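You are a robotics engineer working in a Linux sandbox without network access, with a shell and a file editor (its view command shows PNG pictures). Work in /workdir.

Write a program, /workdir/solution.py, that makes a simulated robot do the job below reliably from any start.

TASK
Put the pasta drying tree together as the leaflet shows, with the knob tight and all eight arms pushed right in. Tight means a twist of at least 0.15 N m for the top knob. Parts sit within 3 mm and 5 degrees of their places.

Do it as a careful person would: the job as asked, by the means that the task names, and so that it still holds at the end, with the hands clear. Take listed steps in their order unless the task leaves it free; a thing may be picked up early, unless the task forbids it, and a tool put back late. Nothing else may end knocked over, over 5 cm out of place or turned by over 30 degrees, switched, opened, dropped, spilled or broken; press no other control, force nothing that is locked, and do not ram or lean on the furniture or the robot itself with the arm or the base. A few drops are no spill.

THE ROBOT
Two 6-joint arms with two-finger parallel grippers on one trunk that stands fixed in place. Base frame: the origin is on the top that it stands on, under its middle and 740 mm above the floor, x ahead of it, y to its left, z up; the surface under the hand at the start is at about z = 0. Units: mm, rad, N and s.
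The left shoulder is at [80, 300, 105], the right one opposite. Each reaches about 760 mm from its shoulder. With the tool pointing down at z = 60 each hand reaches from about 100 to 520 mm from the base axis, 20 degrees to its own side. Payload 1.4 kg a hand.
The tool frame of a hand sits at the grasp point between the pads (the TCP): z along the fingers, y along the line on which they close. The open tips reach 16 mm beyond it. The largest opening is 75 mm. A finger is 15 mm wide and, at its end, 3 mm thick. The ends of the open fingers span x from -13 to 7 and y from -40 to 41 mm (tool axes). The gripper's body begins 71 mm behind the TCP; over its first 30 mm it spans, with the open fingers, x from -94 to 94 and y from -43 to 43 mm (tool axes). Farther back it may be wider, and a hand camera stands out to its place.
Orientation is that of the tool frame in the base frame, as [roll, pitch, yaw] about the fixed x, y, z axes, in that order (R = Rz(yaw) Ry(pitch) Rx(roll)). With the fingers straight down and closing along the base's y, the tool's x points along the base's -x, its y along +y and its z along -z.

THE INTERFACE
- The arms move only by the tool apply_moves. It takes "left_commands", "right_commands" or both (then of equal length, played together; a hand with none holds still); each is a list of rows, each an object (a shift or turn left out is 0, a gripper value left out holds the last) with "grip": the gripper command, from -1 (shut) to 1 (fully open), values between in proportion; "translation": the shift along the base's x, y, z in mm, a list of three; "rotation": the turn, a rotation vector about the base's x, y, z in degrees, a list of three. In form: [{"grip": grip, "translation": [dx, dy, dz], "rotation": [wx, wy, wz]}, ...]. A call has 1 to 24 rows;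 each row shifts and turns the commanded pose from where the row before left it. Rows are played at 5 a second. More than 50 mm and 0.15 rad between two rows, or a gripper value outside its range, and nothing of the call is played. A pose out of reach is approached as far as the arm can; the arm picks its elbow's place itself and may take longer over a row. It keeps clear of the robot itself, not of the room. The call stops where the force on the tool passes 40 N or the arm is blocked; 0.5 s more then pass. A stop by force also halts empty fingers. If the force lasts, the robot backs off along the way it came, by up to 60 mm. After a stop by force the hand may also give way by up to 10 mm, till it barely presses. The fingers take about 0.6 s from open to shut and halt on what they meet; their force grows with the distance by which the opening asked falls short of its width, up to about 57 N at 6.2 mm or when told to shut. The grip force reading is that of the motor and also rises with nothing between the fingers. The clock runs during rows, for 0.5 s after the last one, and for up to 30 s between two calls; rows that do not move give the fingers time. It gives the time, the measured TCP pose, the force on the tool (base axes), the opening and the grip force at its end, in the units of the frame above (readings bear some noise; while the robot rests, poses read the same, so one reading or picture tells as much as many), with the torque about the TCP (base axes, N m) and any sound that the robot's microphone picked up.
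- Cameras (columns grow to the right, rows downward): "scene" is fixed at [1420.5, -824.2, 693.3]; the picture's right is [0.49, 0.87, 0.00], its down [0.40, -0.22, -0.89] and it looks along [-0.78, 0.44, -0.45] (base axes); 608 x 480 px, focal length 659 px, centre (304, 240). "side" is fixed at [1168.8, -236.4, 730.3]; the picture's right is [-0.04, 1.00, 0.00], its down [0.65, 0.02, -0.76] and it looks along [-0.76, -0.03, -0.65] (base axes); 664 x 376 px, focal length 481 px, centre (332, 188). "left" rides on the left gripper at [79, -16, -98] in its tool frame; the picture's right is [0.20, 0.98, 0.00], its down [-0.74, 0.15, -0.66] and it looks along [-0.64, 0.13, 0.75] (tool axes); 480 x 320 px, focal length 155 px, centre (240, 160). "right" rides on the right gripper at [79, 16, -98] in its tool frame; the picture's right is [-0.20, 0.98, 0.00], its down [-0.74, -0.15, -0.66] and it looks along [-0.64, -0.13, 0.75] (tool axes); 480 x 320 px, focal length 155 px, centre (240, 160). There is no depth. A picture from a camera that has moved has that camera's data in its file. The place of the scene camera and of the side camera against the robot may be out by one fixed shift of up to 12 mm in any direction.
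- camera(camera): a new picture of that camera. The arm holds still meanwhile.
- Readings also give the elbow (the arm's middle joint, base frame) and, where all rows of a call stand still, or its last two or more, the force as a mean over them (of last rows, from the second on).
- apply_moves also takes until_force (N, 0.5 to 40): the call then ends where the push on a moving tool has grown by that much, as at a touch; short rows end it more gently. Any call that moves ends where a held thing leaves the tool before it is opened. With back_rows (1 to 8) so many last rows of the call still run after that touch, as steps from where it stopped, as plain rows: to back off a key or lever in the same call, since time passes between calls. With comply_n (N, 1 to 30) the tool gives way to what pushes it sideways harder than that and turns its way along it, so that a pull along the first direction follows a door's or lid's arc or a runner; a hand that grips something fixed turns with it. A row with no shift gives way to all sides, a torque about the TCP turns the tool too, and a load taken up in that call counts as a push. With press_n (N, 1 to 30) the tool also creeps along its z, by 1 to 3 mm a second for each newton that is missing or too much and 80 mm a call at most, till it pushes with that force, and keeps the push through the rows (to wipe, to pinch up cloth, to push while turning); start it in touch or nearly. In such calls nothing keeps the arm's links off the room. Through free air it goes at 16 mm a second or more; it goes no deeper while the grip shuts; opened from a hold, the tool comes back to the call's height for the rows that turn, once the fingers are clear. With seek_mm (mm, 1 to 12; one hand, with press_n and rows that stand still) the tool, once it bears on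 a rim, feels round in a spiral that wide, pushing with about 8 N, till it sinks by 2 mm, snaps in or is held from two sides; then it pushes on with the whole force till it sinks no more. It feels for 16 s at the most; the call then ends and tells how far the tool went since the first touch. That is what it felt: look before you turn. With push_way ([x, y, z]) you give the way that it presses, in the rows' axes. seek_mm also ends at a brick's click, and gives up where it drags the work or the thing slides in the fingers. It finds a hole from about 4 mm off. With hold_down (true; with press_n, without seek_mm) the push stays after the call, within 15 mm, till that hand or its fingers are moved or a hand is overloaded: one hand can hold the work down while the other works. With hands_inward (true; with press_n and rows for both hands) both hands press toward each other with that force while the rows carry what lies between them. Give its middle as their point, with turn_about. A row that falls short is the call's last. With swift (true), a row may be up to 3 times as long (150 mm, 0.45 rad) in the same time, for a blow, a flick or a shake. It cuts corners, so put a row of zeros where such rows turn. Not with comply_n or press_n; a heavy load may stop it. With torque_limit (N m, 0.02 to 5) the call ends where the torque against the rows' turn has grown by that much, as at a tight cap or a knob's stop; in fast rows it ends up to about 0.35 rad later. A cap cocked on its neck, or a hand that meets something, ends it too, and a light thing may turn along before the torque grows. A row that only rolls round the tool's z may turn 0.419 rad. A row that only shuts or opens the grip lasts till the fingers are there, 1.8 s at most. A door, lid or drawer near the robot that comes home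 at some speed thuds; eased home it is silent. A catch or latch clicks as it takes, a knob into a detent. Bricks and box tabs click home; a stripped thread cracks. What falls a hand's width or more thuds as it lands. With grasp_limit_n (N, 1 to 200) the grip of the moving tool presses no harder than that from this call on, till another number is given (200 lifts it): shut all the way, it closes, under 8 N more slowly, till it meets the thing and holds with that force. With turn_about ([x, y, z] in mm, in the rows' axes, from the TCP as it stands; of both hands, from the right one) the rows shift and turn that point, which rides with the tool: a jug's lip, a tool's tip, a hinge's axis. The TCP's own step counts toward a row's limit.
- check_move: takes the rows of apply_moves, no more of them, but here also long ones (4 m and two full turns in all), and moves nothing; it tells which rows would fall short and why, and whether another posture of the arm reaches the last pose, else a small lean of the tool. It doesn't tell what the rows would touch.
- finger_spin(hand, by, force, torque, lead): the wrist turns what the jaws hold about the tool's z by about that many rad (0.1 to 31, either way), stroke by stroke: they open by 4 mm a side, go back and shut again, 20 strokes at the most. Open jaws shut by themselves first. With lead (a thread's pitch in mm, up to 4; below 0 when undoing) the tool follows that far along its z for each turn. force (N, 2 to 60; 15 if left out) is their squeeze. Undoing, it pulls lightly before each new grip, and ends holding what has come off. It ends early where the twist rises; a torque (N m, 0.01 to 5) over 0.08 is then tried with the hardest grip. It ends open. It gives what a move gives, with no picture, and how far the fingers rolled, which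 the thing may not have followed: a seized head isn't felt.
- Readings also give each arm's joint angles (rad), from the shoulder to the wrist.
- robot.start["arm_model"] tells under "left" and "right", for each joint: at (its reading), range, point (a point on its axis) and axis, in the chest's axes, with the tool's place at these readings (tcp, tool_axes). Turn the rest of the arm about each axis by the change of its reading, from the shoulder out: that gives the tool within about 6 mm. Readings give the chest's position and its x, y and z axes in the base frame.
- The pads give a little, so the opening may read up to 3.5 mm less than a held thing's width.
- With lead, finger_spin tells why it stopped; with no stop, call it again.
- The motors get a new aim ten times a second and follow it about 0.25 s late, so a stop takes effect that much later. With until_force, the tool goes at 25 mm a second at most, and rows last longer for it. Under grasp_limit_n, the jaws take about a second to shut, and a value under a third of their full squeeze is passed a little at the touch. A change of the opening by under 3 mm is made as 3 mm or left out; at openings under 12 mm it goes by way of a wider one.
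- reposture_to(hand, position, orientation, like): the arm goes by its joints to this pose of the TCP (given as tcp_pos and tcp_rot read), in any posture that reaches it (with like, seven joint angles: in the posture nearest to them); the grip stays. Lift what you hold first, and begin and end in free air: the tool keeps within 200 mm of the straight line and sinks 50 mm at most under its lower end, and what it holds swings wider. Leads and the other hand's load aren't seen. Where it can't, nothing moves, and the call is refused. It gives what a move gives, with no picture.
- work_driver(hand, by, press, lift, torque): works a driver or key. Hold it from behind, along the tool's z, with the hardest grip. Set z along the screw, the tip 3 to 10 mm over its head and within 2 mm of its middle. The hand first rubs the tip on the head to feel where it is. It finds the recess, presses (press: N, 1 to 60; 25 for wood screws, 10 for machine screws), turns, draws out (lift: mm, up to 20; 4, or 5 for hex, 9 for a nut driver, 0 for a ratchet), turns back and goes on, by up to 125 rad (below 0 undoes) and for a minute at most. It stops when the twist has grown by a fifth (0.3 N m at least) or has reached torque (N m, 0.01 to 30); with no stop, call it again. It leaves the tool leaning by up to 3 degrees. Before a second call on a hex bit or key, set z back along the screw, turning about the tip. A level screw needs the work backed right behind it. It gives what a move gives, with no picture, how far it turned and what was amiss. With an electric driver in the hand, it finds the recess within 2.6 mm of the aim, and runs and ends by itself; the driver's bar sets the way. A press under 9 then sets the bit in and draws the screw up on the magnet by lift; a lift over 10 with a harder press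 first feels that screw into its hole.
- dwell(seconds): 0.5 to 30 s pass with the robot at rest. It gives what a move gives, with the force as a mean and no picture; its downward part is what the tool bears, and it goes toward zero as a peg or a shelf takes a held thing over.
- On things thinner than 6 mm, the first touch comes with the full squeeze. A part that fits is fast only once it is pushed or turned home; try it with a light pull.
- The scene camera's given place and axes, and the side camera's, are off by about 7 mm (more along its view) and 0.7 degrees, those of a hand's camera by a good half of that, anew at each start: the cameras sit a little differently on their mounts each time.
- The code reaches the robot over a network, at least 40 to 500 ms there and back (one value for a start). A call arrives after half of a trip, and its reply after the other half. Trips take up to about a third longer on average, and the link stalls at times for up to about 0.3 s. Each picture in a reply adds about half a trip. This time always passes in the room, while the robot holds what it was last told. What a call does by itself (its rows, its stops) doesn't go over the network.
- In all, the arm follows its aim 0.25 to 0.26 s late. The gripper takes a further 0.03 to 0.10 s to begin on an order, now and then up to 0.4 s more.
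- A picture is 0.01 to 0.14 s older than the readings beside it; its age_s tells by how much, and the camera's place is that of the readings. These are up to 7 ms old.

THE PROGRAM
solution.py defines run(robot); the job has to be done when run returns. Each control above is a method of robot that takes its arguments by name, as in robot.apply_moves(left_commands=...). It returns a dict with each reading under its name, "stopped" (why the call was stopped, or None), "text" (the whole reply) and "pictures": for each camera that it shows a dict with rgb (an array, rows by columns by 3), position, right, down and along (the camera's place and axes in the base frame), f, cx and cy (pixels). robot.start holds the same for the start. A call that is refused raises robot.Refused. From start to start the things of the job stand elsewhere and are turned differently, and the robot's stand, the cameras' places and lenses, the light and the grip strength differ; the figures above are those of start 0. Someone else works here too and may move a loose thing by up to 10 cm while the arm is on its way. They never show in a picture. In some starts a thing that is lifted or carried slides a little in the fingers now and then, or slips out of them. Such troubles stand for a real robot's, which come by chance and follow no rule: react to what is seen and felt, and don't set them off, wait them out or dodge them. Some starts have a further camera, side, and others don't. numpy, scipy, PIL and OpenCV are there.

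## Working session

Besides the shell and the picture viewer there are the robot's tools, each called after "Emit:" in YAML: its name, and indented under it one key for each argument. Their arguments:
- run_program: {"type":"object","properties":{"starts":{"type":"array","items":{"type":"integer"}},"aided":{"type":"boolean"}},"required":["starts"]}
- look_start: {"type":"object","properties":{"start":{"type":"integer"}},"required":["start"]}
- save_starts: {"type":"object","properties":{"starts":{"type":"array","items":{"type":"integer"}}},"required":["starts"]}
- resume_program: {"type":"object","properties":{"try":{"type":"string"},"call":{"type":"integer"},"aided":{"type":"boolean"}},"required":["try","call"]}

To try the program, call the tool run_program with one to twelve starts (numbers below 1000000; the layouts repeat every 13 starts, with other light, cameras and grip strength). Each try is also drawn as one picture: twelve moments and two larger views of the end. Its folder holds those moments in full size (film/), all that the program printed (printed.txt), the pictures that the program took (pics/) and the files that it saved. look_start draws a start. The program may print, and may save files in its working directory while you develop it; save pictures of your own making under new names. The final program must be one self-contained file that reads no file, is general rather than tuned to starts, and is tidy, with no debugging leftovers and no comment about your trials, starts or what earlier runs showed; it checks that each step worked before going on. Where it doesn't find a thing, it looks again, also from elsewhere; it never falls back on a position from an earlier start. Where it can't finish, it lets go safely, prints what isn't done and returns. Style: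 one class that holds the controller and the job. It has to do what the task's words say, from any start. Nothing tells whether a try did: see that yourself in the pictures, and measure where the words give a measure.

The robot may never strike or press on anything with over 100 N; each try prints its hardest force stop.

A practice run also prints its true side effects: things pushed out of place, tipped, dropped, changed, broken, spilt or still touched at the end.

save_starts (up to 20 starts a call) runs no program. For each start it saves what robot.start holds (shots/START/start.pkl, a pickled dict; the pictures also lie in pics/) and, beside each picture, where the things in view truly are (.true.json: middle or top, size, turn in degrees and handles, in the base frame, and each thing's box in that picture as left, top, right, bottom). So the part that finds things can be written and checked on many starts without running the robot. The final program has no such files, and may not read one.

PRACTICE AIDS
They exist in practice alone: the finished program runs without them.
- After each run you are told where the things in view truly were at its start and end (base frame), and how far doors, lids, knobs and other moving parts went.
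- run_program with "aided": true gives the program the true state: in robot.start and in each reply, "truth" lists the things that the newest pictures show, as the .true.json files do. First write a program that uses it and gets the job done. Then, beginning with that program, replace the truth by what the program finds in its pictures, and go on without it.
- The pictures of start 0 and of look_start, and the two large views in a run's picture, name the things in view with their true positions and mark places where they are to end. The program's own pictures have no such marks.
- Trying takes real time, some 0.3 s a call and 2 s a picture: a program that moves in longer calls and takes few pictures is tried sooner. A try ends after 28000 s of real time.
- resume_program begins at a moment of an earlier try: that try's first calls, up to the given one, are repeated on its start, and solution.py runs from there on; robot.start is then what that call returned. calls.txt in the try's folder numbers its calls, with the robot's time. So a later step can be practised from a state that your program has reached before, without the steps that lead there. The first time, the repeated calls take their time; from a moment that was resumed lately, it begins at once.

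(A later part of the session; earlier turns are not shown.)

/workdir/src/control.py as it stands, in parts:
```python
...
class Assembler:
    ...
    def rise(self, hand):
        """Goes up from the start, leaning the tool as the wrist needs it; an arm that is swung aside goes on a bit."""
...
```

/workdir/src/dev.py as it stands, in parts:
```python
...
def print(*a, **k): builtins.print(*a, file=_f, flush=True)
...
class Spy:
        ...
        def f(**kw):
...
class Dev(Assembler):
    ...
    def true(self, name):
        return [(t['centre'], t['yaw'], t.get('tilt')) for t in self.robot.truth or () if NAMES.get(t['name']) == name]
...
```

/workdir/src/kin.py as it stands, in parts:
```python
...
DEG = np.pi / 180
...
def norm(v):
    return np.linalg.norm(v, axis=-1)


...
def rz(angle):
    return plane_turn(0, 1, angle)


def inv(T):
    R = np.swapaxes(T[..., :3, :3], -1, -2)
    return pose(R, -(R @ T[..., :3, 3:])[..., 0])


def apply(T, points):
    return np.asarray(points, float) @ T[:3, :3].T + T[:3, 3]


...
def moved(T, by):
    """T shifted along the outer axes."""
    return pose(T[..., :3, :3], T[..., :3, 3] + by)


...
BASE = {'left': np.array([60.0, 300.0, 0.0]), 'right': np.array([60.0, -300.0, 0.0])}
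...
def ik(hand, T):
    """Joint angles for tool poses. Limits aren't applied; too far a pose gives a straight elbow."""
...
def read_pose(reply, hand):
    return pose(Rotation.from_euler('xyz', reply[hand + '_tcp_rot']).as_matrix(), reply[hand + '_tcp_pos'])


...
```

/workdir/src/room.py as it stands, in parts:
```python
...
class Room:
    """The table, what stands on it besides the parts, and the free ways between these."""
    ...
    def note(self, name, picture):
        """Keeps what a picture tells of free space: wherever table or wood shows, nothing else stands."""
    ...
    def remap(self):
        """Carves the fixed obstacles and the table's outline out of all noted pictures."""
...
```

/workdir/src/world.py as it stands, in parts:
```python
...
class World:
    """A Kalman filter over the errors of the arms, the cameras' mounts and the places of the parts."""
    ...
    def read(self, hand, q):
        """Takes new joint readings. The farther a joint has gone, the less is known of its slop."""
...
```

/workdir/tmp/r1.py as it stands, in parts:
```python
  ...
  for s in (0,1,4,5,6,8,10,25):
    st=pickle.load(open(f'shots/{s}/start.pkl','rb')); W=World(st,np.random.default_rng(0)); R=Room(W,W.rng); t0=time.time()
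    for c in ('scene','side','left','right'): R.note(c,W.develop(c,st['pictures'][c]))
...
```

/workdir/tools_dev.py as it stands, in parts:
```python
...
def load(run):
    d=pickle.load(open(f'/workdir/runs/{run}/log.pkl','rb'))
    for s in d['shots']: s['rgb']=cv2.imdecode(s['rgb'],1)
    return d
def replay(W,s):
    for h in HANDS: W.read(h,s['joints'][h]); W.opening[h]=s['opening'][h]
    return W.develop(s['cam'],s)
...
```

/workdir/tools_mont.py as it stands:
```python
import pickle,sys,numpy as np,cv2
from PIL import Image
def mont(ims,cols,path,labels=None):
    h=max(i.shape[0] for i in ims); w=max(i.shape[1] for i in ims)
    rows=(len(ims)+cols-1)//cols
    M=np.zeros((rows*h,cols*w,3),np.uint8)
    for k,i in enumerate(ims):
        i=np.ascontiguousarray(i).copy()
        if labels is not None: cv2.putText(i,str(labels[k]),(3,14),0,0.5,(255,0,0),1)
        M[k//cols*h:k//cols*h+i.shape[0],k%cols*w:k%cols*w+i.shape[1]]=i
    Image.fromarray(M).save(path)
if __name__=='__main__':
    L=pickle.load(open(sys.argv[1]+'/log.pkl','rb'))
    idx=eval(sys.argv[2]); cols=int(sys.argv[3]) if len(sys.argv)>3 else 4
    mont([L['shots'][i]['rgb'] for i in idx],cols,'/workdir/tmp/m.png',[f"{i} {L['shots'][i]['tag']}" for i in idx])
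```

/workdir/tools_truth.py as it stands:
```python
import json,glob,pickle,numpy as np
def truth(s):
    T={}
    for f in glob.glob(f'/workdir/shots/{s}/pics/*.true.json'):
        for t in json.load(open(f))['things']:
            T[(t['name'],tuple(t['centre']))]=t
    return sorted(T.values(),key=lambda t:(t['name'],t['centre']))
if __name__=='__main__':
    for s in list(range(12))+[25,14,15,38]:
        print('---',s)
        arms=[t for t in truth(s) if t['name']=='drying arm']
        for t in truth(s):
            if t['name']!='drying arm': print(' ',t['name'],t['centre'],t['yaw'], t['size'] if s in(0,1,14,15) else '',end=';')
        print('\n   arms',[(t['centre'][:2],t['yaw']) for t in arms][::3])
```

Emit:
run_program:
  starts: [0,1,2,3,5,6,7,8,9,10,11,25]

```text
start 0: the program ran to its end; ended at 52 s after 28 calls; force stops 0; side effects: none; picture: runs/031_start0/film.png
truly, at the start (base frame, mm): lower cross foot middle [310.0, -325.0, 15.0], turned 78.0 degrees; upper cross foot middle [256.0, -39.0, 15.0], turned -86.0 degrees; pasta tree post middle [519.0, -335.0, 14.0], turned 142.0 degrees; pale hub middle [407.0, -185.0, 13.0], turned -136.0 degrees; drying arm middle [671.0, -428.0, 18.0], turned 138.0 degrees; drying arm middle [647.0, -406.0, 18.0], turned 138.0 degrees; drying arm middle [624.0, -384.0, 18.0], turned 138.0 degrees; drying arm middle [600.0, -363.0, 18.0], turned 138.0 degrees; dark hub middle [547.0, -530.0, 13.0], turned -1.0 degrees; drying arm middle [153.0, 82.0, 18.0], turned 144.0 degrees; drying arm middle [128.0, 101.0, 18.0], turned 144.0 degrees; drying arm middle [102.0, 120.0, 18.0], turned 144.0 degrees; drying arm middle [76.0, 139.0, 18.0], turned 144.0 degrees; spacer collar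 middle [185.0, -179.0, 15.0], turned -51.0 degrees; top knob middle [19.0, 167.0, 18.0], turned -118.0 degrees; leaflet middle [426.0, -649.0, 133.0], turned 134.0 degrees
truly, at the end (base frame, mm): lower cross foot middle [310.0, -325.0, 15.0], turned 78.0 degrees; upper cross foot middle [256.0, -39.0, 15.0], turned -86.0 degrees; pasta tree post middle [519.0, -335.0, 14.0], turned 142.0 degrees; pale hub middle [407.0, -185.0, 13.0], turned -136.0 degrees; drying arm middle [671.0, -428.0, 18.0], turned 138.0 degrees; drying arm middle [647.0, -406.0, 18.0], turned 138.0 degrees; drying arm middle [624.0, -384.0, 18.0], turned 138.0 degrees; drying arm middle [600.0, -363.0, 18.0], turned 138.0 degrees; dark hub middle [547.0, -530.0, 13.0], turned -1.0 degrees; drying arm middle [153.0, 82.0, 18.0], turned 144.0 degrees; drying arm middle [128.0, 101.0, 18.0], turned 144.0 degrees; drying arm middle [102.0, 120.0, 18.0], turned 144.0 degrees; drying arm middle [76.0, 139.0, 18.0], turned 144.0 degrees; spacer collar middle [185.0, -179.0, 15.0], turned -51.0 degrees; top knob middle [19.0, 167.0, 18.0], turned -118.0 degrees; leaflet middle [426.0, -649.0, 133.0], turned 134.0 degrees

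start 1: the program ran to its end; ended at 55 s after 28 calls; force stops 0; side effects: none; picture: runs/031_start1/film.png
truly, at the start (base frame, mm): lower cross foot middle [453.0, -194.0, 15.0], turned -29.0 degrees; upper cross foot middle [218.0, 49.0, 15.0], turned -135.0 degrees; pasta tree post middle [546.0, -340.0, 14.0], turned 134.0 degrees; pale hub middle [341.0, -339.0, 13.0], turned -82.0 degrees; drying arm middle [675.0, -442.0, 18.0], turned 168.0 degrees; drying arm middle [644.0, -435.0, 18.0], turned 168.0 degrees; drying arm middle [613.0, -429.0, 18.0], turned 168.0 degrees; drying arm middle [581.0, -422.0, 18.0], turned 168.0 degrees; dark hub middle [563.0, -647.0, 13.0], turned -68.0 degrees; drying arm middle [144.0, 76.0, 18.0], turned 137.0 degrees; drying arm middle [121.0, 98.0, 18.0], turned 137.0 degrees; drying arm middle [98.0, 120.0, 18.0], turned 137.0 degrees; drying arm middle [74.0, 142.0, 18.0], turned 137.0 degrees; spacer collar middle [271.0, -99.0, 15.0], turned -134.0 degrees; top knob middle [1.0, 196.0, 18.0], turned 59.0 degrees; dowel rest middle [629.0, -432.0, 8.0], turned -102.0 degrees
truly, at the end (base frame, mm): lower cross foot middle [453.0, -194.0, 15.0], turned -29.0 degrees; upper cross foot middle [218.0, 49.0, 15.0], turned -135.0 degrees; pasta tree post middle [546.0, -340.0, 14.0], turned 134.0 degrees; pale hub middle [341.0, -339.0, 13.0], turned -82.0 degrees; drying arm middle [675.0, -442.0, 18.0], turned 168.0 degrees; drying arm middle [644.0, -435.0, 18.0], turned 168.0 degrees; drying arm middle [613.0, -429.0, 18.0], turned 168.0 degrees; drying arm middle [581.0, -422.0, 18.0], turned 168.0 degrees; dark hub middle [563.0, -647.0, 13.0], turned -68.0 degrees; drying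 arm middle [144.0, 76.0, 18.0], turned 137.0 degrees; drying arm middle [121.0, 98.0, 18.0], turned 137.0 degrees; drying arm middle [98.0, 120.0, 18.0], turned 137.0 degrees; drying arm middle [74.0, 142.0, 18.0], turned 137.0 degrees; spacer collar middle [271.0, -99.0, 15.0], turned -134.0 degrees; top knob middle [1.0, 196.0, 18.0], turned 59.0 degrees; leaflet middle [373.0, -714.0, 133.0], turned 144.0 degrees

start 2: the program ran to its end; ended at 55 s after 28 calls; force stops 0; side effects: none; picture: runs/031_start2/film.png
truly, at the start (base frame, mm): lower cross foot middle [414.0, -303.0, 15.0], turned -148.0 degrees; upper cross foot middle [302.0, -120.0, 15.0], turned -38.0 degrees; pasta tree post middle [482.0, -373.0, 14.0], turned 130.0 degrees; pale hub middle [473.0, -527.0, 13.0], turned -131.0 degrees; drying arm middle [693.0, -433.0, 18.0], turned 148.0 degrees; drying arm middle [666.0, -416.0, 18.0], turned 148.0 degrees; drying arm middle [638.0, -399.0, 18.0], turned 148.0 degrees; drying arm middle [611.0, -382.0, 18.0], turned 148.0 degrees; dark hub middle [554.0, -598.0, 13.0], turned 165.0 degrees; drying arm middle [212.0, 57.0, 18.0], turned 149.0 degrees; drying arm middle [185.0, 74.0, 18.0], turned 149.0 degrees; drying arm middle [157.0, 90.0, 18.0], turned 149.0 degrees; drying arm middle [130.0, 107.0, 18.0], turned 149.0 degrees; spacer collar middle [144.0, -168.0, 15.0], turned 134.0 degrees; top knob middle [23.0, 139.0, 18.0], turned -42.0 degrees; dowel rest middle [653.0, -408.0, 8.0], turned -122.0 degrees
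truly, at the end (base frame, mm): lower cross foot middle [414.0, -303.0, 15.0], turned -148.0 degrees; upper cross foot middle [302.0, -120.0, 15.0], turned -38.0 degrees; pasta tree post middle [482.0, -373.0, 14.0], turned 130.0 degrees; pale hub middle [473.0, -527.0, 13.0], turned -131.0 degrees; drying arm middle [693.0, -433.0, 18.0], turned 148.0 degrees; drying arm middle [666.0, -416.0, 18.0], turned 148.0 degrees; drying arm middle [638.0, -399.0, 18.0], turned 148.0 degrees; drying arm middle [611.0, -382.0, 18.0], turned 148.0 degrees; dark hub middle [554.0, -598.0, 13.0], turned 165.0 degrees; drying arm middle [212.0, 57.0, 18.0], turned 149.0 degrees; drying arm middle [185.0, 74.0, 18.0], turned 149.0 degrees; drying arm middle [157.0, 90.0, 18.0], turned 149.0 degrees; drying arm middle [130.0, 107.0, 18.0], turned 149.0 degrees; spacer collar middle [144.0, -168.0, 15.0], turned 134.0 degrees; top knob middle [23.0, 139.0, 18.0], turned -42.0 degrees; leaflet middle [371.0, -711.0, 133.0], turned 145.0 degrees

start 3: the program ran to its end; ended at 53 s after 28 calls; force stops 0; side effects: none; picture: runs/031_start3/film.png
truly, at the start (base frame, mm): lower cross foot middle [392.0, -301.0, 15.0], turned 78.0 degrees; upper cross foot middle [130.0, -145.0, 15.0], turned 129.0 degrees; pasta tree post middle [532.0, -355.0, 14.0], turned 131.0 degrees; pale hub middle [550.0, -455.0, 13.0], turned 141.0 degrees; drying arm middle [703.0, -411.0, 18.0], turned 140.0 degrees; drying arm middle [679.0, -390.0, 18.0], turned 140.0 degrees; drying arm middle [655.0, -369.0, 18.0], turned 140.0 degrees; drying arm middle [630.0, -349.0, 18.0], turned 140.0 degrees; dark hub middle [502.0, -559.0, 13.0], turned 147.0 degrees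; drying arm middle [228.0, 17.0, 18.0], turned 126.0 degrees; drying arm middle [209.0, 43.0, 18.0], turned 126.0 degrees; drying arm middle [191.0, 69.0, 18.0], turned 126.0 degrees; drying arm middle [172.0, 94.0, 18.0], turned 126.0 degrees; spacer collar middle [424.0, -38.0, 15.0], turned 12.0 degrees; top knob middle [69.0, 130.0, 18.0], turned 41.0 degrees; dowel rest middle [667.0, -380.0, 8.0], turned -130.0 degrees
truly, at the end (base frame, mm): lower cross foot middle [392.0, -301.0, 15.0], turned 78.0 degrees; upper cross foot middle [130.0, -145.0, 15.0], turned 129.0 degrees; pasta tree post middle [532.0, -355.0, 14.0], turned 131.0 degrees; pale hub middle [550.0, -455.0, 13.0], turned 141.0 degrees; drying arm middle [703.0, -411.0, 18.0], turned 140.0 degrees; drying arm middle [679.0, -390.0, 18.0], turned 140.0 degrees; drying arm middle [655.0, -369.0, 18.0], turned 140.0 degrees; drying arm middle [630.0, -349.0, 18.0], turned 140.0 degrees; dark hub middle [502.0, -559.0, 13.0], turned 147.0 degrees; drying arm middle [228.0, 17.0, 18.0], turned 126.0 degrees; drying arm middle [209.0, 43.0, 18.0], turned 126.0 degrees; drying arm middle [191.0, 69.0, 18.0], turned 126.0 degrees; drying arm middle [172.0, 94.0, 18.0], turned 126.0 degrees; spacer collar middle [424.0, -38.0, 15.0], turned 12.0 degrees; top knob middle [69.0, 130.0, 18.0], turned 41.0 degrees; leaflet middle [318.0, -703.0, 133.0], turned 135.0 degrees

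start 5: the program ran to its end; ended at 53 s after 28 calls; force stops 0; side effects: none; picture: runs/031_start5/film.png
truly, at the start (base frame, mm): lower cross foot middle [159.0, -134.0, 15.0], turned 69.0 degrees; upper cross foot middle [387.0, -218.0, 15.0], turned 129.0 degrees; pasta tree post middle [480.0, -370.0, 14.0], turned 138.0 degrees; pale hub middle [291.0, -331.0, 13.0], turned 162.0 degrees; drying arm middle [711.0, -409.0, 18.0], turned 155.0 degrees; drying arm middle [682.0, -396.0, 18.0], turned 155.0 degrees; drying arm middle [653.0, -382.0, 18.0], turned 155.0 degrees; drying arm middle [624.0, -369.0, 18.0], turned 155.0 degrees; dark hub middle [527.0, -455.0, 13.0], turned 129.0 degrees; drying arm middle [187.0, 98.0, 18.0], turned 160.0 degrees; drying arm middle [156.0, 109.0, 18.0], turned 160.0 degrees; drying arm middle [126.0, 120.0, 18.0], turned 160.0 degrees; drying arm middle [96.0, 131.0, 18.0], turned 160.0 degrees; spacer collar middle [259.0, -200.0, 15.0], turned -31.0 degrees; top knob middle [-44.0, 142.0, 18.0], turned 1.0 degrees; leaflet middle [283.0, -582.0, 133.0], turned 136.0 degrees
truly, at the end (base frame, mm): lower cross foot middle [159.0, -134.0, 15.0], turned 69.0 degrees; upper cross foot middle [387.0, -218.0, 15.0], turned 129.0 degrees; pasta tree post middle [480.0, -370.0, 14.0], turned 138.0 degrees; pale hub middle [291.0, -331.0, 13.0], turned 162.0 degrees; drying arm middle [711.0, -409.0, 18.0], turned 155.0 degrees; drying arm middle [682.0, -396.0, 18.0], turned 155.0 degrees; drying arm middle [653.0, -382.0, 18.0], turned 155.0 degrees; drying arm middle [624.0, -369.0, 18.0], turned 155.0 degrees; dark hub middle [527.0, -455.0, 13.0], turned 129.0 degrees; drying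 arm middle [187.0, 98.0, 18.0], turned 160.0 degrees; drying arm middle [156.0, 109.0, 18.0], turned 160.0 degrees; drying arm middle [126.0, 120.0, 18.0], turned 160.0 degrees; drying arm middle [96.0, 131.0, 18.0], turned 160.0 degrees; spacer collar middle [259.0, -200.0, 15.0], turned -31.0 degrees; top knob middle [-44.0, 142.0, 18.0], turned 1.0 degrees; leaflet middle [283.0, -582.0, 133.0], turned 136.0 degrees

start 6: the program ran to its end; ended at 56 s after 28 calls; force stops 0; side effects: none; picture: runs/031_start6/film.png
truly, at the start (base frame, mm): lower cross foot middle [330.0, -207.0, 15.0], turned 65.0 degrees; upper cross foot middle [175.0, -54.0, 15.0], turned 46.0 degrees; pasta tree post middle [540.0, -335.0, 14.0], turned 132.0 degrees; pale hub middle [426.0, -310.0, 13.0], turned 37.0 degrees; drying arm middle [698.0, -412.0, 18.0], turned 122.0 degrees; drying arm middle [681.0, -385.0, 18.0], turned 122.0 degrees; drying arm middle [664.0, -358.0, 18.0], turned 122.0 degrees; drying arm middle [647.0, -331.0, 18.0], turned 122.0 degrees; dark hub middle [476.0, -547.0, 13.0], turned 38.0 degrees; drying arm middle [178.0, 42.0, 18.0], turned 129.0 degrees; drying arm middle [158.0, 66.0, 18.0], turned 129.0 degrees; drying arm middle [138.0, 91.0, 18.0], turned 129.0 degrees; drying arm middle [117.0, 116.0, 18.0], turned 129.0 degrees; spacer collar middle [38.0, 131.0, 15.0], turned 86.0 degrees; top knob middle [-146.0, 61.0, 18.0], turned -102.0 degrees; dowel rest middle [673.0, -372.0, 8.0], turned -148.0 degrees
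truly, at the end (base frame, mm): lower cross foot middle [330.0, -207.0, 15.0], turned 65.0 degrees; upper cross foot middle [175.0, -54.0, 15.0], turned 46.0 degrees; pasta tree post middle [540.0, -335.0, 14.0], turned 132.0 degrees; pale hub middle [426.0, -310.0, 13.0], turned 37.0 degrees; drying arm middle [698.0, -412.0, 18.0], turned 122.0 degrees; drying arm middle [681.0, -385.0, 18.0], turned 122.0 degrees; drying arm middle [664.0, -358.0, 18.0], turned 122.0 degrees; drying arm middle [647.0, -331.0, 18.0], turned 122.0 degrees; dark hub middle [476.0, -547.0, 13.0], turned 38.0 degrees; drying arm middle [178.0, 42.0, 18.0], turned 129.0 degrees; drying arm middle [158.0, 66.0, 18.0], turned 129.0 degrees; drying arm middle [138.0, 91.0, 18.0], turned 129.0 degrees; drying arm middle [117.0, 116.0, 18.0], turned 129.0 degrees; spacer collar middle [38.0, 131.0, 15.0], turned 86.0 degrees; top knob middle [-146.0, 61.0, 18.0], turned -102.0 degrees; leaflet middle [250.0, -625.0, 133.0], turned 134.0 degrees

start 7: the program ran to its end; ended at 54 s after 28 calls; force stops 0; side effects: none; picture: runs/031_start7/film.png
truly, at the start (base frame, mm): lower cross foot middle [275.0, -326.0, 15.0], turned 51.0 degrees; upper cross foot middle [322.0, -97.0, 15.0], turned -121.0 degrees; pasta tree post middle [437.0, -324.0, 14.0], turned 147.0 degrees; pale hub middle [586.0, -190.0, 13.0], turned 31.0 degrees; drying arm middle [642.0, -375.0, 18.0], turned 146.0 degrees; drying arm middle [616.0, -358.0, 18.0], turned 146.0 degrees; drying arm middle [589.0, -340.0, 18.0], turned 146.0 degrees; drying arm middle [562.0, -322.0, 18.0], turned 146.0 degrees; dark hub middle [690.0, -505.0, 13.0], turned -110.0 degrees; drying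 arm middle [240.0, 6.0, 18.0], turned 123.0 degrees; drying arm middle [222.0, 33.0, 18.0], turned 123.0 degrees; drying arm middle [205.0, 60.0, 18.0], turned 123.0 degrees; drying arm middle [188.0, 87.0, 18.0], turned 123.0 degrees; spacer collar middle [47.0, -74.0, 15.0], turned 118.0 degrees; top knob middle [120.0, 169.0, 18.0], turned -82.0 degrees; dowel rest middle [603.0, -349.0, 8.0], turned -124.0 degrees
truly, at the end (base frame, mm): lower cross foot middle [275.0, -326.0, 15.0], turned 51.0 degrees; upper cross foot middle [322.0, -97.0, 15.0], turned -121.0 degrees; pasta tree post middle [437.0, -324.0, 14.0], turned 147.0 degrees; pale hub middle [586.0, -190.0, 13.0], turned 31.0 degrees; drying arm middle [642.0, -375.0, 18.0], turned 146.0 degrees; drying arm middle [616.0, -358.0, 18.0], turned 146.0 degrees; drying arm middle [589.0, -340.0, 18.0], turned 146.0 degrees; drying arm middle [562.0, -322.0, 18.0], turned 146.0 degrees; dark hub middle [690.0, -505.0, 13.0], turned -110.0 degrees; drying arm middle [240.0, 6.0, 18.0], turned 123.0 degrees; drying arm middle [222.0, 33.0, 18.0], turned 123.0 degrees; drying arm middle [205.0, 60.0, 18.0], turned 123.0 degrees; drying arm middle [188.0, 87.0, 18.0], turned 123.0 degrees; spacer collar middle [47.0, -74.0, 15.0], turned 118.0 degrees; top knob middle [120.0, 169.0, 18.0], turned -82.0 degrees; leaflet middle [383.0, -708.0, 133.0], turned 136.0 degrees

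start 8: the program ran to its end; ended at 52 s after 28 calls; force stops 0; side effects: none; picture: runs/031_start8/film.png
truly, at the start (base frame, mm): lower cross foot middle [248.0, -430.0, 15.0], turned -5.0 degrees; upper cross foot middle [268.0, -98.0, 15.0], turned -128.0 degrees; pasta tree post middle [239.0, -550.0, 14.0], turned 90.0 degrees; pale hub middle [195.0, -791.0, 13.0], turned -20.0 degrees; drying arm middle [310.0, -722.0, 18.0], turned 84.0 degrees; drying arm middle [313.0, -691.0, 18.0], turned 84.0 degrees; drying arm middle [316.0, -659.0, 18.0], turned 84.0 degrees; drying arm middle [320.0, -627.0, 18.0], turned 84.0 degrees; dark hub middle [85.0, -714.0, 13.0], turned -92.0 degrees; drying arm middle [293.0, 43.0, 18.0], turned 93.0 degrees; drying arm middle [292.0, 75.0, 18.0], turned 93.0 degrees; drying arm middle [290.0, 107.0, 18.0], turned 93.0 degrees; drying arm middle [289.0, 139.0, 18.0], turned 93.0 degrees; spacer collar middle [210.0, -280.0, 15.0], turned -161.0 degrees; top knob middle [91.0, 145.0, 18.0], turned -81.0 degrees; dowel rest middle [291.0, 90.0, 8.0], turned -177.0 degrees
truly, at the end (base frame, mm): lower cross foot middle [248.0, -430.0, 15.0], turned -5.0 degrees; upper cross foot middle [268.0, -98.0, 15.0], turned -128.0 degrees; pasta tree post middle [239.0, -550.0, 14.0], turned 90.0 degrees; pale hub middle [195.0, -791.0, 13.0], turned -20.0 degrees; drying arm middle [310.0, -722.0, 18.0], turned 84.0 degrees; drying arm middle [313.0, -691.0, 18.0], turned 84.0 degrees; drying arm middle [316.0, -659.0, 18.0], turned 84.0 degrees; drying arm middle [320.0, -627.0, 18.0], turned 84.0 degrees; dark hub middle [85.0, -714.0, 13.0], turned -92.0 degrees; drying arm middle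 [293.0, 43.0, 18.0], turned 93.0 degrees; drying arm middle [292.0, 75.0, 18.0], turned 93.0 degrees; drying arm middle [290.0, 107.0, 18.0], turned 93.0 degrees; drying arm middle [289.0, 139.0, 18.0], turned 93.0 degrees; spacer collar middle [210.0, -280.0, 15.0], turned -161.0 degrees; top knob middle [91.0, 145.0, 18.0], turned -81.0 degrees; dowel rest middle [315.0, -676.0, 8.0], turned 174.0 degrees

start 9: the program ran to its end; ended at 52 s after 28 calls; force stops 0; side effects: none; picture: runs/031_start9/film.png
truly, at the start (base frame, mm): lower cross foot middle [276.0, -209.0, 15.0], turned 128.0 degrees; upper cross foot middle [223.0, -43.0, 15.0], turned -177.0 degrees; pasta tree post middle [249.0, -535.0, 14.0], turned 93.0 degrees; pale hub middle [57.0, -655.0, 13.0], turned 137.0 degrees; drying arm middle [273.0, -705.0, 18.0], turned 106.0 degrees; drying arm middle [264.0, -674.0, 18.0], turned 106.0 degrees; drying arm middle [255.0, -643.0, 18.0], turned 106.0 degrees; drying arm middle [246.0, -613.0, 18.0], turned 106.0 degrees; dark hub middle [206.0, -441.0, 13.0], turned -51.0 degrees; drying arm middle [285.0, 33.0, 18.0], turned 71.0 degrees; drying arm middle [295.0, 64.0, 18.0], turned 71.0 degrees; drying arm middle [306.0, 94.0, 18.0], turned 71.0 degrees; drying arm middle [316.0, 124.0, 18.0], turned 71.0 degrees; spacer collar middle [75.0, 51.0, 15.0], turned 22.0 degrees; top knob middle [124.0, 190.0, 18.0], turned 4.0 degrees; dowel rest middle [300.0, 78.0, 8.0], turned 161.0 degrees
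truly, at the end (base frame, mm): lower cross foot middle [276.0, -209.0, 15.0], turned 128.0 degrees; upper cross foot middle [223.0, -43.0, 15.0], turned -177.0 degrees; pasta tree post middle [249.0, -535.0, 14.0], turned 93.0 degrees; pale hub middle [57.0, -655.0, 13.0], turned 137.0 degrees; drying arm middle [273.0, -705.0, 18.0], turned 106.0 degrees; drying arm middle [264.0, -674.0, 18.0], turned 106.0 degrees; drying arm middle [255.0, -643.0, 18.0], turned 106.0 degrees; drying arm middle [246.0, -613.0, 18.0], turned 106.0 degrees; dark hub middle [206.0, -441.0, 13.0], turned -51.0 degrees; drying arm middle [285.0, 33.0, 18.0], turned 71.0 degrees; drying arm middle [295.0, 64.0, 18.0], turned 71.0 degrees; drying arm middle [306.0, 94.0, 18.0], turned 71.0 degrees; drying arm middle [316.0, 124.0, 18.0], turned 71.0 degrees; spacer collar middle [75.0, 51.0, 15.0], turned 22.0 degrees; top knob middle [124.0, 190.0, 18.0], turned 4.0 degrees; dowel rest middle [260.0, -660.0, 8.0], turned -164.0 degrees

start 10: the program ran to its end; ended at 63 s after 28 calls; force stops 0; side effects: none; picture: runs/031_start10/film.png
truly, at the start (base frame, mm): lower cross foot middle [321.0, -165.0, 15.0], turned 42.0 degrees; upper cross foot middle [207.0, -52.0, 15.0], turned -111.0 degrees; pasta tree post middle [498.0, -334.0, 14.0], turned 129.0 degrees; pale hub middle [427.0, -262.0, 13.0], turned 176.0 degrees; drying arm middle [737.0, -423.0, 18.0], turned 149.0 degrees; drying arm middle [709.0, -407.0, 18.0], turned 149.0 degrees; drying arm middle [682.0, -390.0, 18.0], turned 149.0 degrees; drying arm middle [654.0, -374.0, 18.0], turned 149.0 degrees; dark hub middle [588.0, -515.0, 13.0], turned -64.0 degrees; drying arm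 middle [190.0, 103.0, 18.0], turned 138.0 degrees; drying arm middle [167.0, 125.0, 18.0], turned 138.0 degrees; drying arm middle [143.0, 146.0, 18.0], turned 138.0 degrees; drying arm middle [119.0, 168.0, 18.0], turned 138.0 degrees; spacer collar middle [99.0, -8.0, 15.0], turned -31.0 degrees; top knob middle [-51.0, 122.0, 18.0], turned -76.0 degrees; leaflet middle [358.0, -617.0, 133.0], turned 130.0 degrees
truly, at the end (base frame, mm): lower cross foot middle [321.0, -165.0, 15.0], turned 42.0 degrees; upper cross foot middle [207.0, -52.0, 15.0], turned -111.0 degrees; pasta tree post middle [498.0, -334.0, 14.0], turned 129.0 degrees; pale hub middle [427.0, -262.0, 13.0], turned 176.0 degrees; drying arm middle [737.0, -423.0, 18.0], turned 149.0 degrees; drying arm middle [709.0, -407.0, 18.0], turned 149.0 degrees; drying arm middle [682.0, -390.0, 18.0], turned 149.0 degrees; drying arm middle [654.0, -374.0, 18.0], turned 149.0 degrees; dark hub middle [588.0, -515.0, 13.0], turned -64.0 degrees; drying arm middle [190.0, 103.0, 18.0], turned 138.0 degrees; drying arm middle [167.0, 125.0, 18.0], turned 138.0 degrees; drying arm middle [143.0, 146.0, 18.0], turned 138.0 degrees; drying arm middle [119.0, 168.0, 18.0], turned 138.0 degrees; spacer collar middle [99.0, -8.0, 15.0], turned -31.0 degrees; top knob middle [-51.0, 122.0, 18.0], turned -76.0 degrees; leaflet middle [363.0, -611.0, 133.0], turned 128.0 degrees

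start 11: the program ran to its end; ended at 58 s after 28 calls; force stops 0; side effects: none; picture: runs/031_start11/film.png
truly, at the start (base frame, mm): lower cross foot middle [429.0, -132.0, 15.0], turned 138.0 degrees; upper cross foot middle [245.0, -229.0, 15.0], turned 36.0 degrees; pasta tree post middle [520.0, -358.0, 14.0], turned 127.0 degrees; pale hub middle [379.0, -335.0, 13.0], turned -47.0 degrees; drying arm middle [711.0, -489.0, 18.0], turned 117.0 degrees; drying arm middle [697.0, -460.0, 18.0], turned 117.0 degrees; drying arm middle [682.0, -432.0, 18.0], turned 117.0 degrees; drying arm middle [668.0, -403.0, 18.0], turned 117.0 degrees; dark hub middle [602.0, -642.0, 13.0], turned 57.0 degrees; drying arm middle [200.0, 62.0, 18.0], turned 116.0 degrees; drying arm middle [186.0, 91.0, 18.0], turned 116.0 degrees; drying arm middle [172.0, 119.0, 18.0], turned 116.0 degrees; drying arm middle [158.0, 148.0, 18.0], turned 116.0 degrees; spacer collar middle [128.0, -167.0, 15.0], turned 131.0 degrees; dowel rest middle [179.0, 104.0, 8.0], turned -154.0 degrees; dowel rest middle [690.0, -447.0, 8.0], turned -153.0 degrees
truly, at the end (base frame, mm): lower cross foot middle [429.0, -132.0, 15.0], turned 138.0 degrees; upper cross foot middle [245.0, -229.0, 15.0], turned 36.0 degrees; pasta tree post middle [520.0, -358.0, 14.0], turned 127.0 degrees; pale hub middle [379.0, -335.0, 13.0], turned -47.0 degrees; drying arm middle [711.0, -489.0, 18.0], turned 117.0 degrees; drying arm middle [697.0, -460.0, 18.0], turned 117.0 degrees; drying arm middle [682.0, -432.0, 18.0], turned 117.0 degrees; drying arm middle [668.0, -403.0, 18.0], turned 117.0 degrees; dark hub middle [602.0, -642.0, 13.0], turned 57.0 degrees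; drying arm middle [200.0, 62.0, 18.0], turned 116.0 degrees; drying arm middle [186.0, 91.0, 18.0], turned 116.0 degrees; drying arm middle [172.0, 119.0, 18.0], turned 116.0 degrees; drying arm middle [158.0, 148.0, 18.0], turned 116.0 degrees; spacer collar middle [128.0, -167.0, 15.0], turned 131.0 degrees; leaflet middle [360.0, -663.0, 133.0], turned 137.0 degrees; dowel rest middle [690.0, -447.0, 8.0], turned -153.0 degrees

start 25: the program ran to its end; ended at 52 s after 28 calls; force stops 0; side effects: none; picture: runs/031_start25/film.png
truly, at the start (base frame, mm): lower cross foot middle [466.0, -240.0, 15.0], turned 38.0 degrees; upper cross foot middle [320.0, -92.0, 15.0], turned -134.0 degrees; pasta tree post middle [532.0, -309.0, 14.0], turned 129.0 degrees; pale hub middle [512.0, -472.0, 13.0], turned 134.0 degrees; drying arm middle [684.0, -444.0, 18.0], turned 126.0 degrees; drying arm middle [666.0, -418.0, 18.0], turned 126.0 degrees; drying arm middle [647.0, -392.0, 18.0], turned 126.0 degrees; drying arm middle [629.0, -366.0, 18.0], turned 126.0 degrees; dark hub middle [747.0, -506.0, 13.0], turned 81.0 degrees; drying arm middle [193.0, 88.0, 18.0], turned 162.0 degrees; drying arm middle [162.0, 98.0, 18.0], turned 162.0 degrees; drying arm middle [131.0, 107.0, 18.0], turned 162.0 degrees; drying arm middle [101.0, 117.0, 18.0], turned 162.0 degrees; spacer collar middle [174.0, -214.0, 15.0], turned 73.0 degrees; top knob middle [-17.0, 236.0, 18.0], turned 155.0 degrees; leaflet middle [389.0, -601.0, 133.0], turned 140.0 degrees
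truly, at the end (base frame, mm): lower cross foot middle [466.0, -240.0, 15.0], turned 38.0 degrees; upper cross foot middle [320.0, -92.0, 15.0], turned -134.0 degrees; pasta tree post middle [532.0, -309.0, 14.0], turned 129.0 degrees; pale hub middle [512.0, -472.0, 13.0], turned 134.0 degrees; drying arm middle [684.0, -444.0, 18.0], turned 126.0 degrees; drying arm middle [666.0, -418.0, 18.0], turned 126.0 degrees; drying arm middle [647.0, -392.0, 18.0], turned 126.0 degrees; drying arm middle [629.0, -366.0, 18.0], turned 126.0 degrees; dark hub middle [747.0, -506.0, 13.0], turned 81.0 degrees; drying arm middle [193.0, 88.0, 18.0], turned 162.0 degrees; drying arm middle [162.0, 98.0, 18.0], turned 162.0 degrees; drying arm middle [131.0, 107.0, 18.0], turned 162.0 degrees; drying arm middle [101.0, 117.0, 18.0], turned 162.0 degrees; spacer collar middle [174.0, -214.0, 15.0], turned 73.0 degrees; top knob middle [-17.0, 236.0, 18.0], turned 155.0 degrees; leaflet middle [392.0, -590.0, 133.0], turned 137.0 degrees
```

```bash
cd /workdir; tail -qn1 runs/031_start{0,10,25}/log.txt; ls -la --time-style=full-iso runs/031_start*/log.pkl | cut -c30-; ls runs/031_start25/film; ./py - <<'EOF'
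import glob,cv2
from tools_mont import mont
fs=sorted(glob.glob('/workdir/runs/031_start25/film/*'))[:4]+sorted(glob.glob('/workdir/runs/031_start10/film/*'))[:4]
mont([cv2.resize(cv2.imread(f)[...,::-1],(456,360)) for f in fs],4,'/workdir/tmp/m.png',[f[-12:] for f in fs])
EOF
```

```text
[28 #14 t=52] END wall 46 robot 44 cpu 2
[28 #14 t=62] END wall 53 robot 51 cpu 2
[28 #14 t=52] END wall 44 robot 42 cpu 2
432 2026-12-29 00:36:41.992158593 +0000 runs/031_start0/log.pkl
520 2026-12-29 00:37:13.434929984 +0000 runs/031_start1/log.pkl
704 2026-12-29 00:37:03.828159391 +0000 runs/031_start10/log.pkl
576 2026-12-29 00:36:57.684465493 +0000 runs/031_start11/log.pkl
203 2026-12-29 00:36:42.772270772 +0000 runs/031_start2/log.pkl
194 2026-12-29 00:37:12.288159700 +0000 runs/031_start25/log.pkl
646 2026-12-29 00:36:41.996295868 +0000 runs/031_start3/log.pkl
985 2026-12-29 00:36:41.288158567 +0000 runs/031_start5/log.pkl
500 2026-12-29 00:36:56.466910796 +0000 runs/031_start6/log.pkl
624 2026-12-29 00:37:12.657993671 +0000 runs/031_start7/log.pkl
709 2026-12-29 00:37:12.108159694 +0000 runs/031_start8/log.pkl
569 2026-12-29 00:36:55.516350112 +0000 runs/031_start9/log.pkl
00_0s.png
01_8s.png
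02_8s.png
03_8s.png
04_16s.png
05_25s.png
06_25s.png
07_32s.png
08_41s.png
09_49s.png
10_49s.png
11_52s.png
```

View /workdir/tmp/m.png

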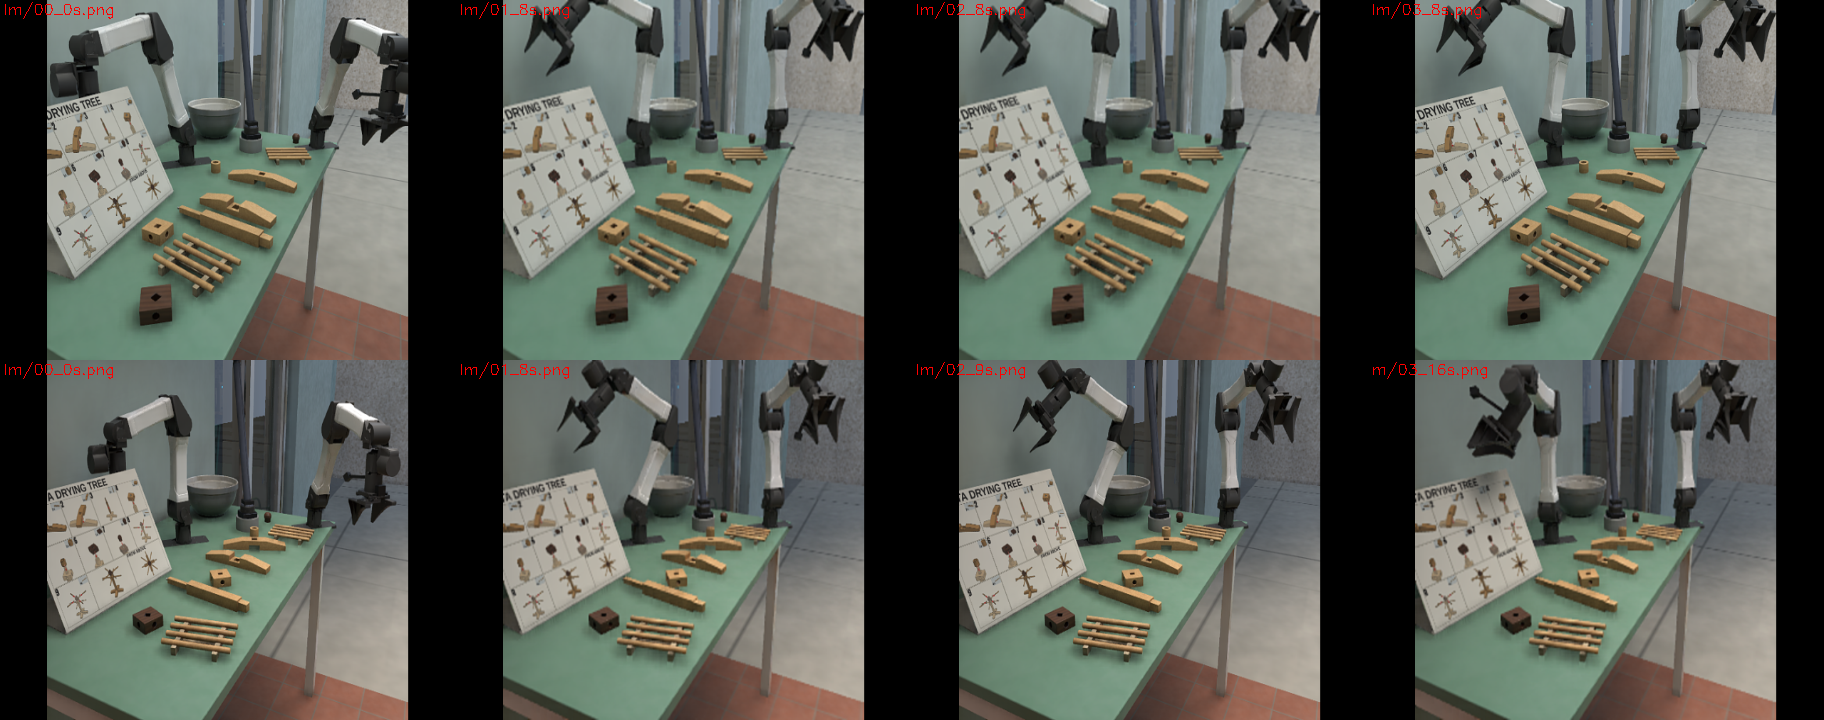

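```bash
cd /workdir; cat > tmp/v.py <<'EOF'
exec(open('/workdir/tools_dev.py').read())
ims=[]
for s in (0,1,2,3,5,6,7,8,9,10,11,25):
    L=load(f'031_start{s}'); st=L['start']; T=read_pose(st,'right'); q=ik('right',T)
    lf=[t for t in truth(s) if t['name']=='leaflet']
    if lf:
        lf=lf[0]; F=moved(rz(lf['yaw']*DEG),np.array(lf['centre'])*[1,1,0]); B=inv(F)
        print(s,'az %.0f'%(q[0]/DEG),'tcp',T[:3,3],'in leaflet frame',apply(B,T[:3,3]),'base',apply(B,BASE['right']),'size',lf.get('size'), 'left', read_pose(st,'left')[:3,3])
    if s in (10,25): ims+=[np.asarray(st['pictures']['right']['rgb']),L['shots'][1]['rgb'] ,L['shots'][-5]['rgb']]
mont(ims,3,'/workdir/tmp/m.png')
EOF
./py tmp/v.py
```

```text
0 az -62 tcp [ 186.  -620.7  125.3] in leaflet frame [187.08 152.98 125.3 ] base [505.29  20.84   0.  ] size [420.0, 193.0, 265.0] left [396.6 294.9 118.7]
5 az 1 tcp [ 398.1 -294.2  125.6] in leaflet frame [ 117.13 -286.98  125.6 ] base [356.31 -47.95   0.  ] size [420.0, 193.0, 265.0] left [398.2 294.6 127.2]
10 az -66 tcp [ 127.8 -542.9  121.5] in leaflet frame [204.73 128.71 121.5 ] base [434.39  24.52   0.  ] size [420.0, 193.0, 265.0] left [397.9 295.2 117.8]
25 az -59 tcp [ 202.2 -617.9  123.9] in leaflet frame [132.23 133.02 123.9 ] base [445.51 -19.1    0.  ] size [420.0, 193.0, 265.0] left [398.  294.9 116.9]
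```

View /workdir/tmp/m.png

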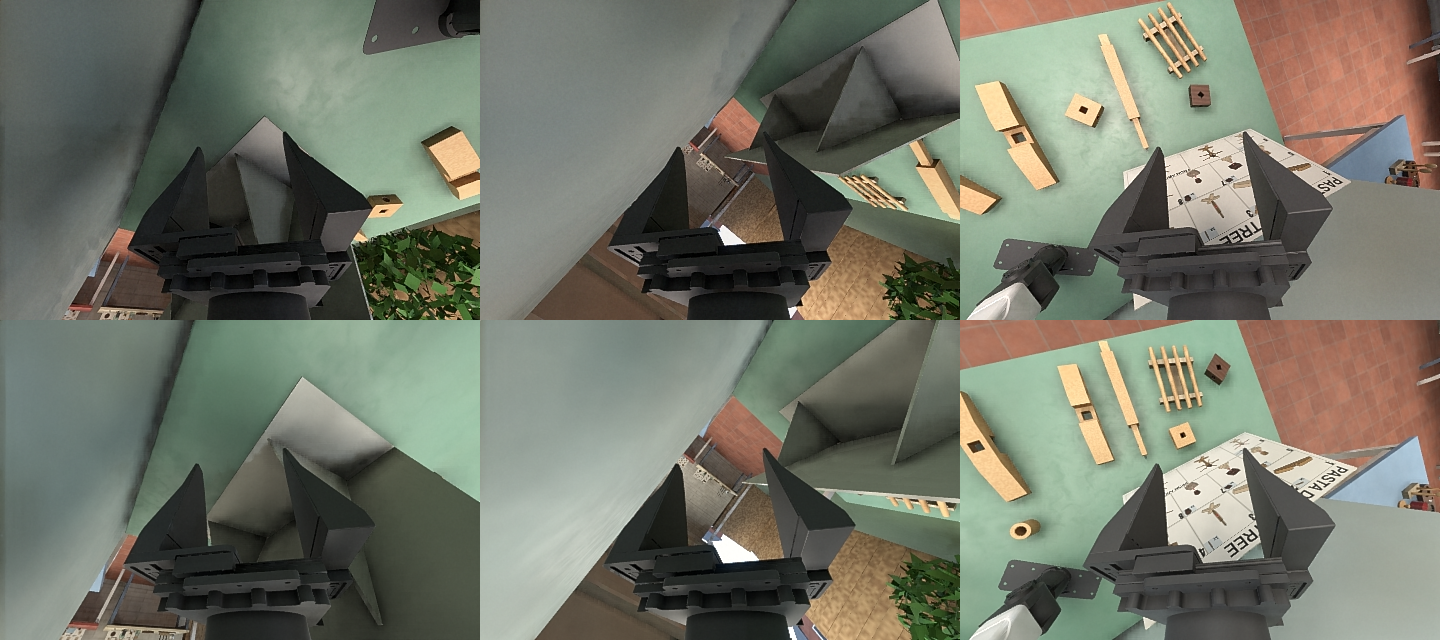

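```bash
cd /workdir && cat tools_truth.py | head -20; cat > tmp/v.py <<'EOF'
exec(open('/workdir/tools_dev.py').read())
import glob,json
LEAF={0:(426,-649,134),1:(373,-714,144),2:(371,-711,145),3:(318,-703,135),5:(283,-582,136),6:(250,-625,134),7:(383,-708,136),10:(358,-617,130),11:(360,-663,137),12:(389,-601,140)}
cases=[]
for s in list(range(12))+list(range(14,26))+[38]:
    st=pickle.load(open(f'shots/{s}/start.pkl','rb')); T=read_pose(st,'right'); q=ik('right',T)
    lf=[t for f in glob.glob(f'shots/{s}/**/*.true.json',recursive=True) for t in (lambda j:j if isinstance(j,list) else j.get('things',[]))(json.load(open(f))) if t['name']=='leaflet']
    l=(*lf[0]['centre'][:2],lf[0]['yaw']) if lf else LEAF.get(s%13)
    if l is None: print(s,'az %.0f'%(q[0]/DEG),'no leaflet'); continue
    B=inv(moved(rz(l[2]*DEG),(l[0],l[1],0)))
    print(s,s%13,'az %.0f'%(q[0]/DEG),'r %.0f'%norm(T[:2,3]-BASE['right'][:2]),'leaf',l,'tcp in leaf',np.round(apply(B,T[:3,3])),np.round(apply(B,BASE['right'])))
    cases.append((s,T,B))
pickle.dump(cases,open('tmp/rise.pkl','wb'))
for s in (0,1,2,3,5,6,7,8,9,10,11,25):
    L=load(f'031_start{s}'); rng=np.random.default_rng(0); W=World(L['start'],rng); R=Room(W,rng)
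    for sh in L['shots'][2:]: R.note(sh['cam'],replay(W,sh))
    R.remap(); print(s,'wall normal %.0f'%(np.arctan2(R.wall[0][1],R.wall[0][0])/DEG),'dist from right base %.0f'%(BASE['right']@R.wall[0]-R.wall[1]))
EOF
./py tmp/v.py
```

```text
import json,glob,pickle,numpy as np
def truth(s):
    T={}
    for f in glob.glob(f'/workdir/shots/{s}/pics/*.true.json'):
        for t in json.load(open(f))['things']:
            T[(t['name'],tuple(t['centre']))]=t
    return sorted(T.values(),key=lambda t:(t['name'],t['centre']))
if __name__=='__main__':
    for s in list(range(12))+[25,14,15,38]:
        print('---',s)
        arms=[t for t in truth(s) if t['name']=='drying arm']
        for t in truth(s):
            if t['name']!='drying arm': print(' ',t['name'],t['centre'],t['yaw'], t['size'] if s in(0,1,14,15) else '',end=';')
        print('\n   arms',[(t['centre'][:2],t['yaw']) for t in arms][::3])
0 0 az -62 r 345 leaf (426.0, -649.0, 134.0) tcp in leaf [187. 153. 125.] [505.  21.   0.]
1 1 az 1 r 338 leaf (373, -714, 144) tcp in leaf [ 227. -354.  126.] [ 497. -151.    0.]
2 2 az 1 r 338 leaf (371, -711, 145) tcp in leaf [ 216. -356.  125.] [ 490. -158.    0.]
3 3 az 1 r 339 leaf (318, -703, 135) tcp in leaf [ 232. -346.  125.] [ 467. -103.    0.]
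4 az 0 no leaflet
5 5 az 1 r 338 leaf (283.0, -582.0, 136.0) tcp in leaf [ 117. -287.  126.] [356. -48.   0.]
6 6 az 0 r 339 leaf (250, -625, 134) tcp in leaf [ 134. -336.  125.] [366. -89.   0.]
7 7 az 1 r 337 leaf (383, -708, 136) tcp in leaf [ 277. -307.  125.] [516. -69.   0.]
8 az 0 no leaflet
9 az 1 no leaflet
10 10 az -66 r 252 leaf (358.0, -617.0, 130.0) tcp in leaf [205. 129. 122.] [434.  25.   0.]
11 11 az 1 r 338 leaf (360, -663, 137) tcp in leaf [ 223. -295.  125.] [467. -61.   0.]
14 1 az 1 r 338 leaf (373, -714, 144) tcp in leaf [ 227. -355.  126.] [ 497. -151.    0.]
15 2 az 0 r 338 leaf (371, -711, 145) tcp in leaf [ 216. -356.  125.] [ 490. -158.    0.]
16 3 az 1 r 339 leaf (318, -703, 135) tcp in leaf [ 232. -346.  125.] [ 467. -103.    0.]
17 az 0 no leaflet
18 5 az 1 r 338 leaf (283.0, -582.0, 136.0) tcp in leaf [ 117. -287.  126.] [356. -48.   0.]
19 6 az 0 r 339 leaf (250, -625, 134) tcp in leaf [ 134. -336.  125.] [366. -89.   0.]
20 7 az 1 r 337 leaf (383, -708, 136) tcp in leaf [ 277. -308.  125.] [516. -69.   0.]
21 az 0 no leaflet
22 az 1 no leaflet
23 10 az -66 r 252 leaf (358.0, -617.0, 130.0) tcp in leaf [205. 130. 121.] [434.  25.   0.]
24 11 az 1 r 338 leaf (360, -663, 137) tcp in leaf [ 223. -295.  125.] [467. -61.   0.]
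25 12 az -59 r 348 leaf (389.0, -601.0, 140.0) tcp in leaf [132. 133. 124.] [446. -19.   0.]
38 12 az -59 r 348 leaf (389.0, -601.0, 140.0) tcp in leaf [132. 133. 124.] [446. -19.   0.]
0 wall normal 45 dist from right base 248
1 wall normal 45 dist from right base 219
2 wall normal 46 dist from right base 251
3 wall normal 45 dist from right base 283
5 wall normal 44 dist from right base 276
6 wall normal 44 dist from right base 228
7 wall normal 45 dist from right base 220
8 wall normal 0 dist from right base 409
9 wall normal 0 dist from right base 380
10 wall normal 45 dist from right base 220
11 wall normal 46 dist from right base 257
25 wall normal 45 dist from right base 254
```

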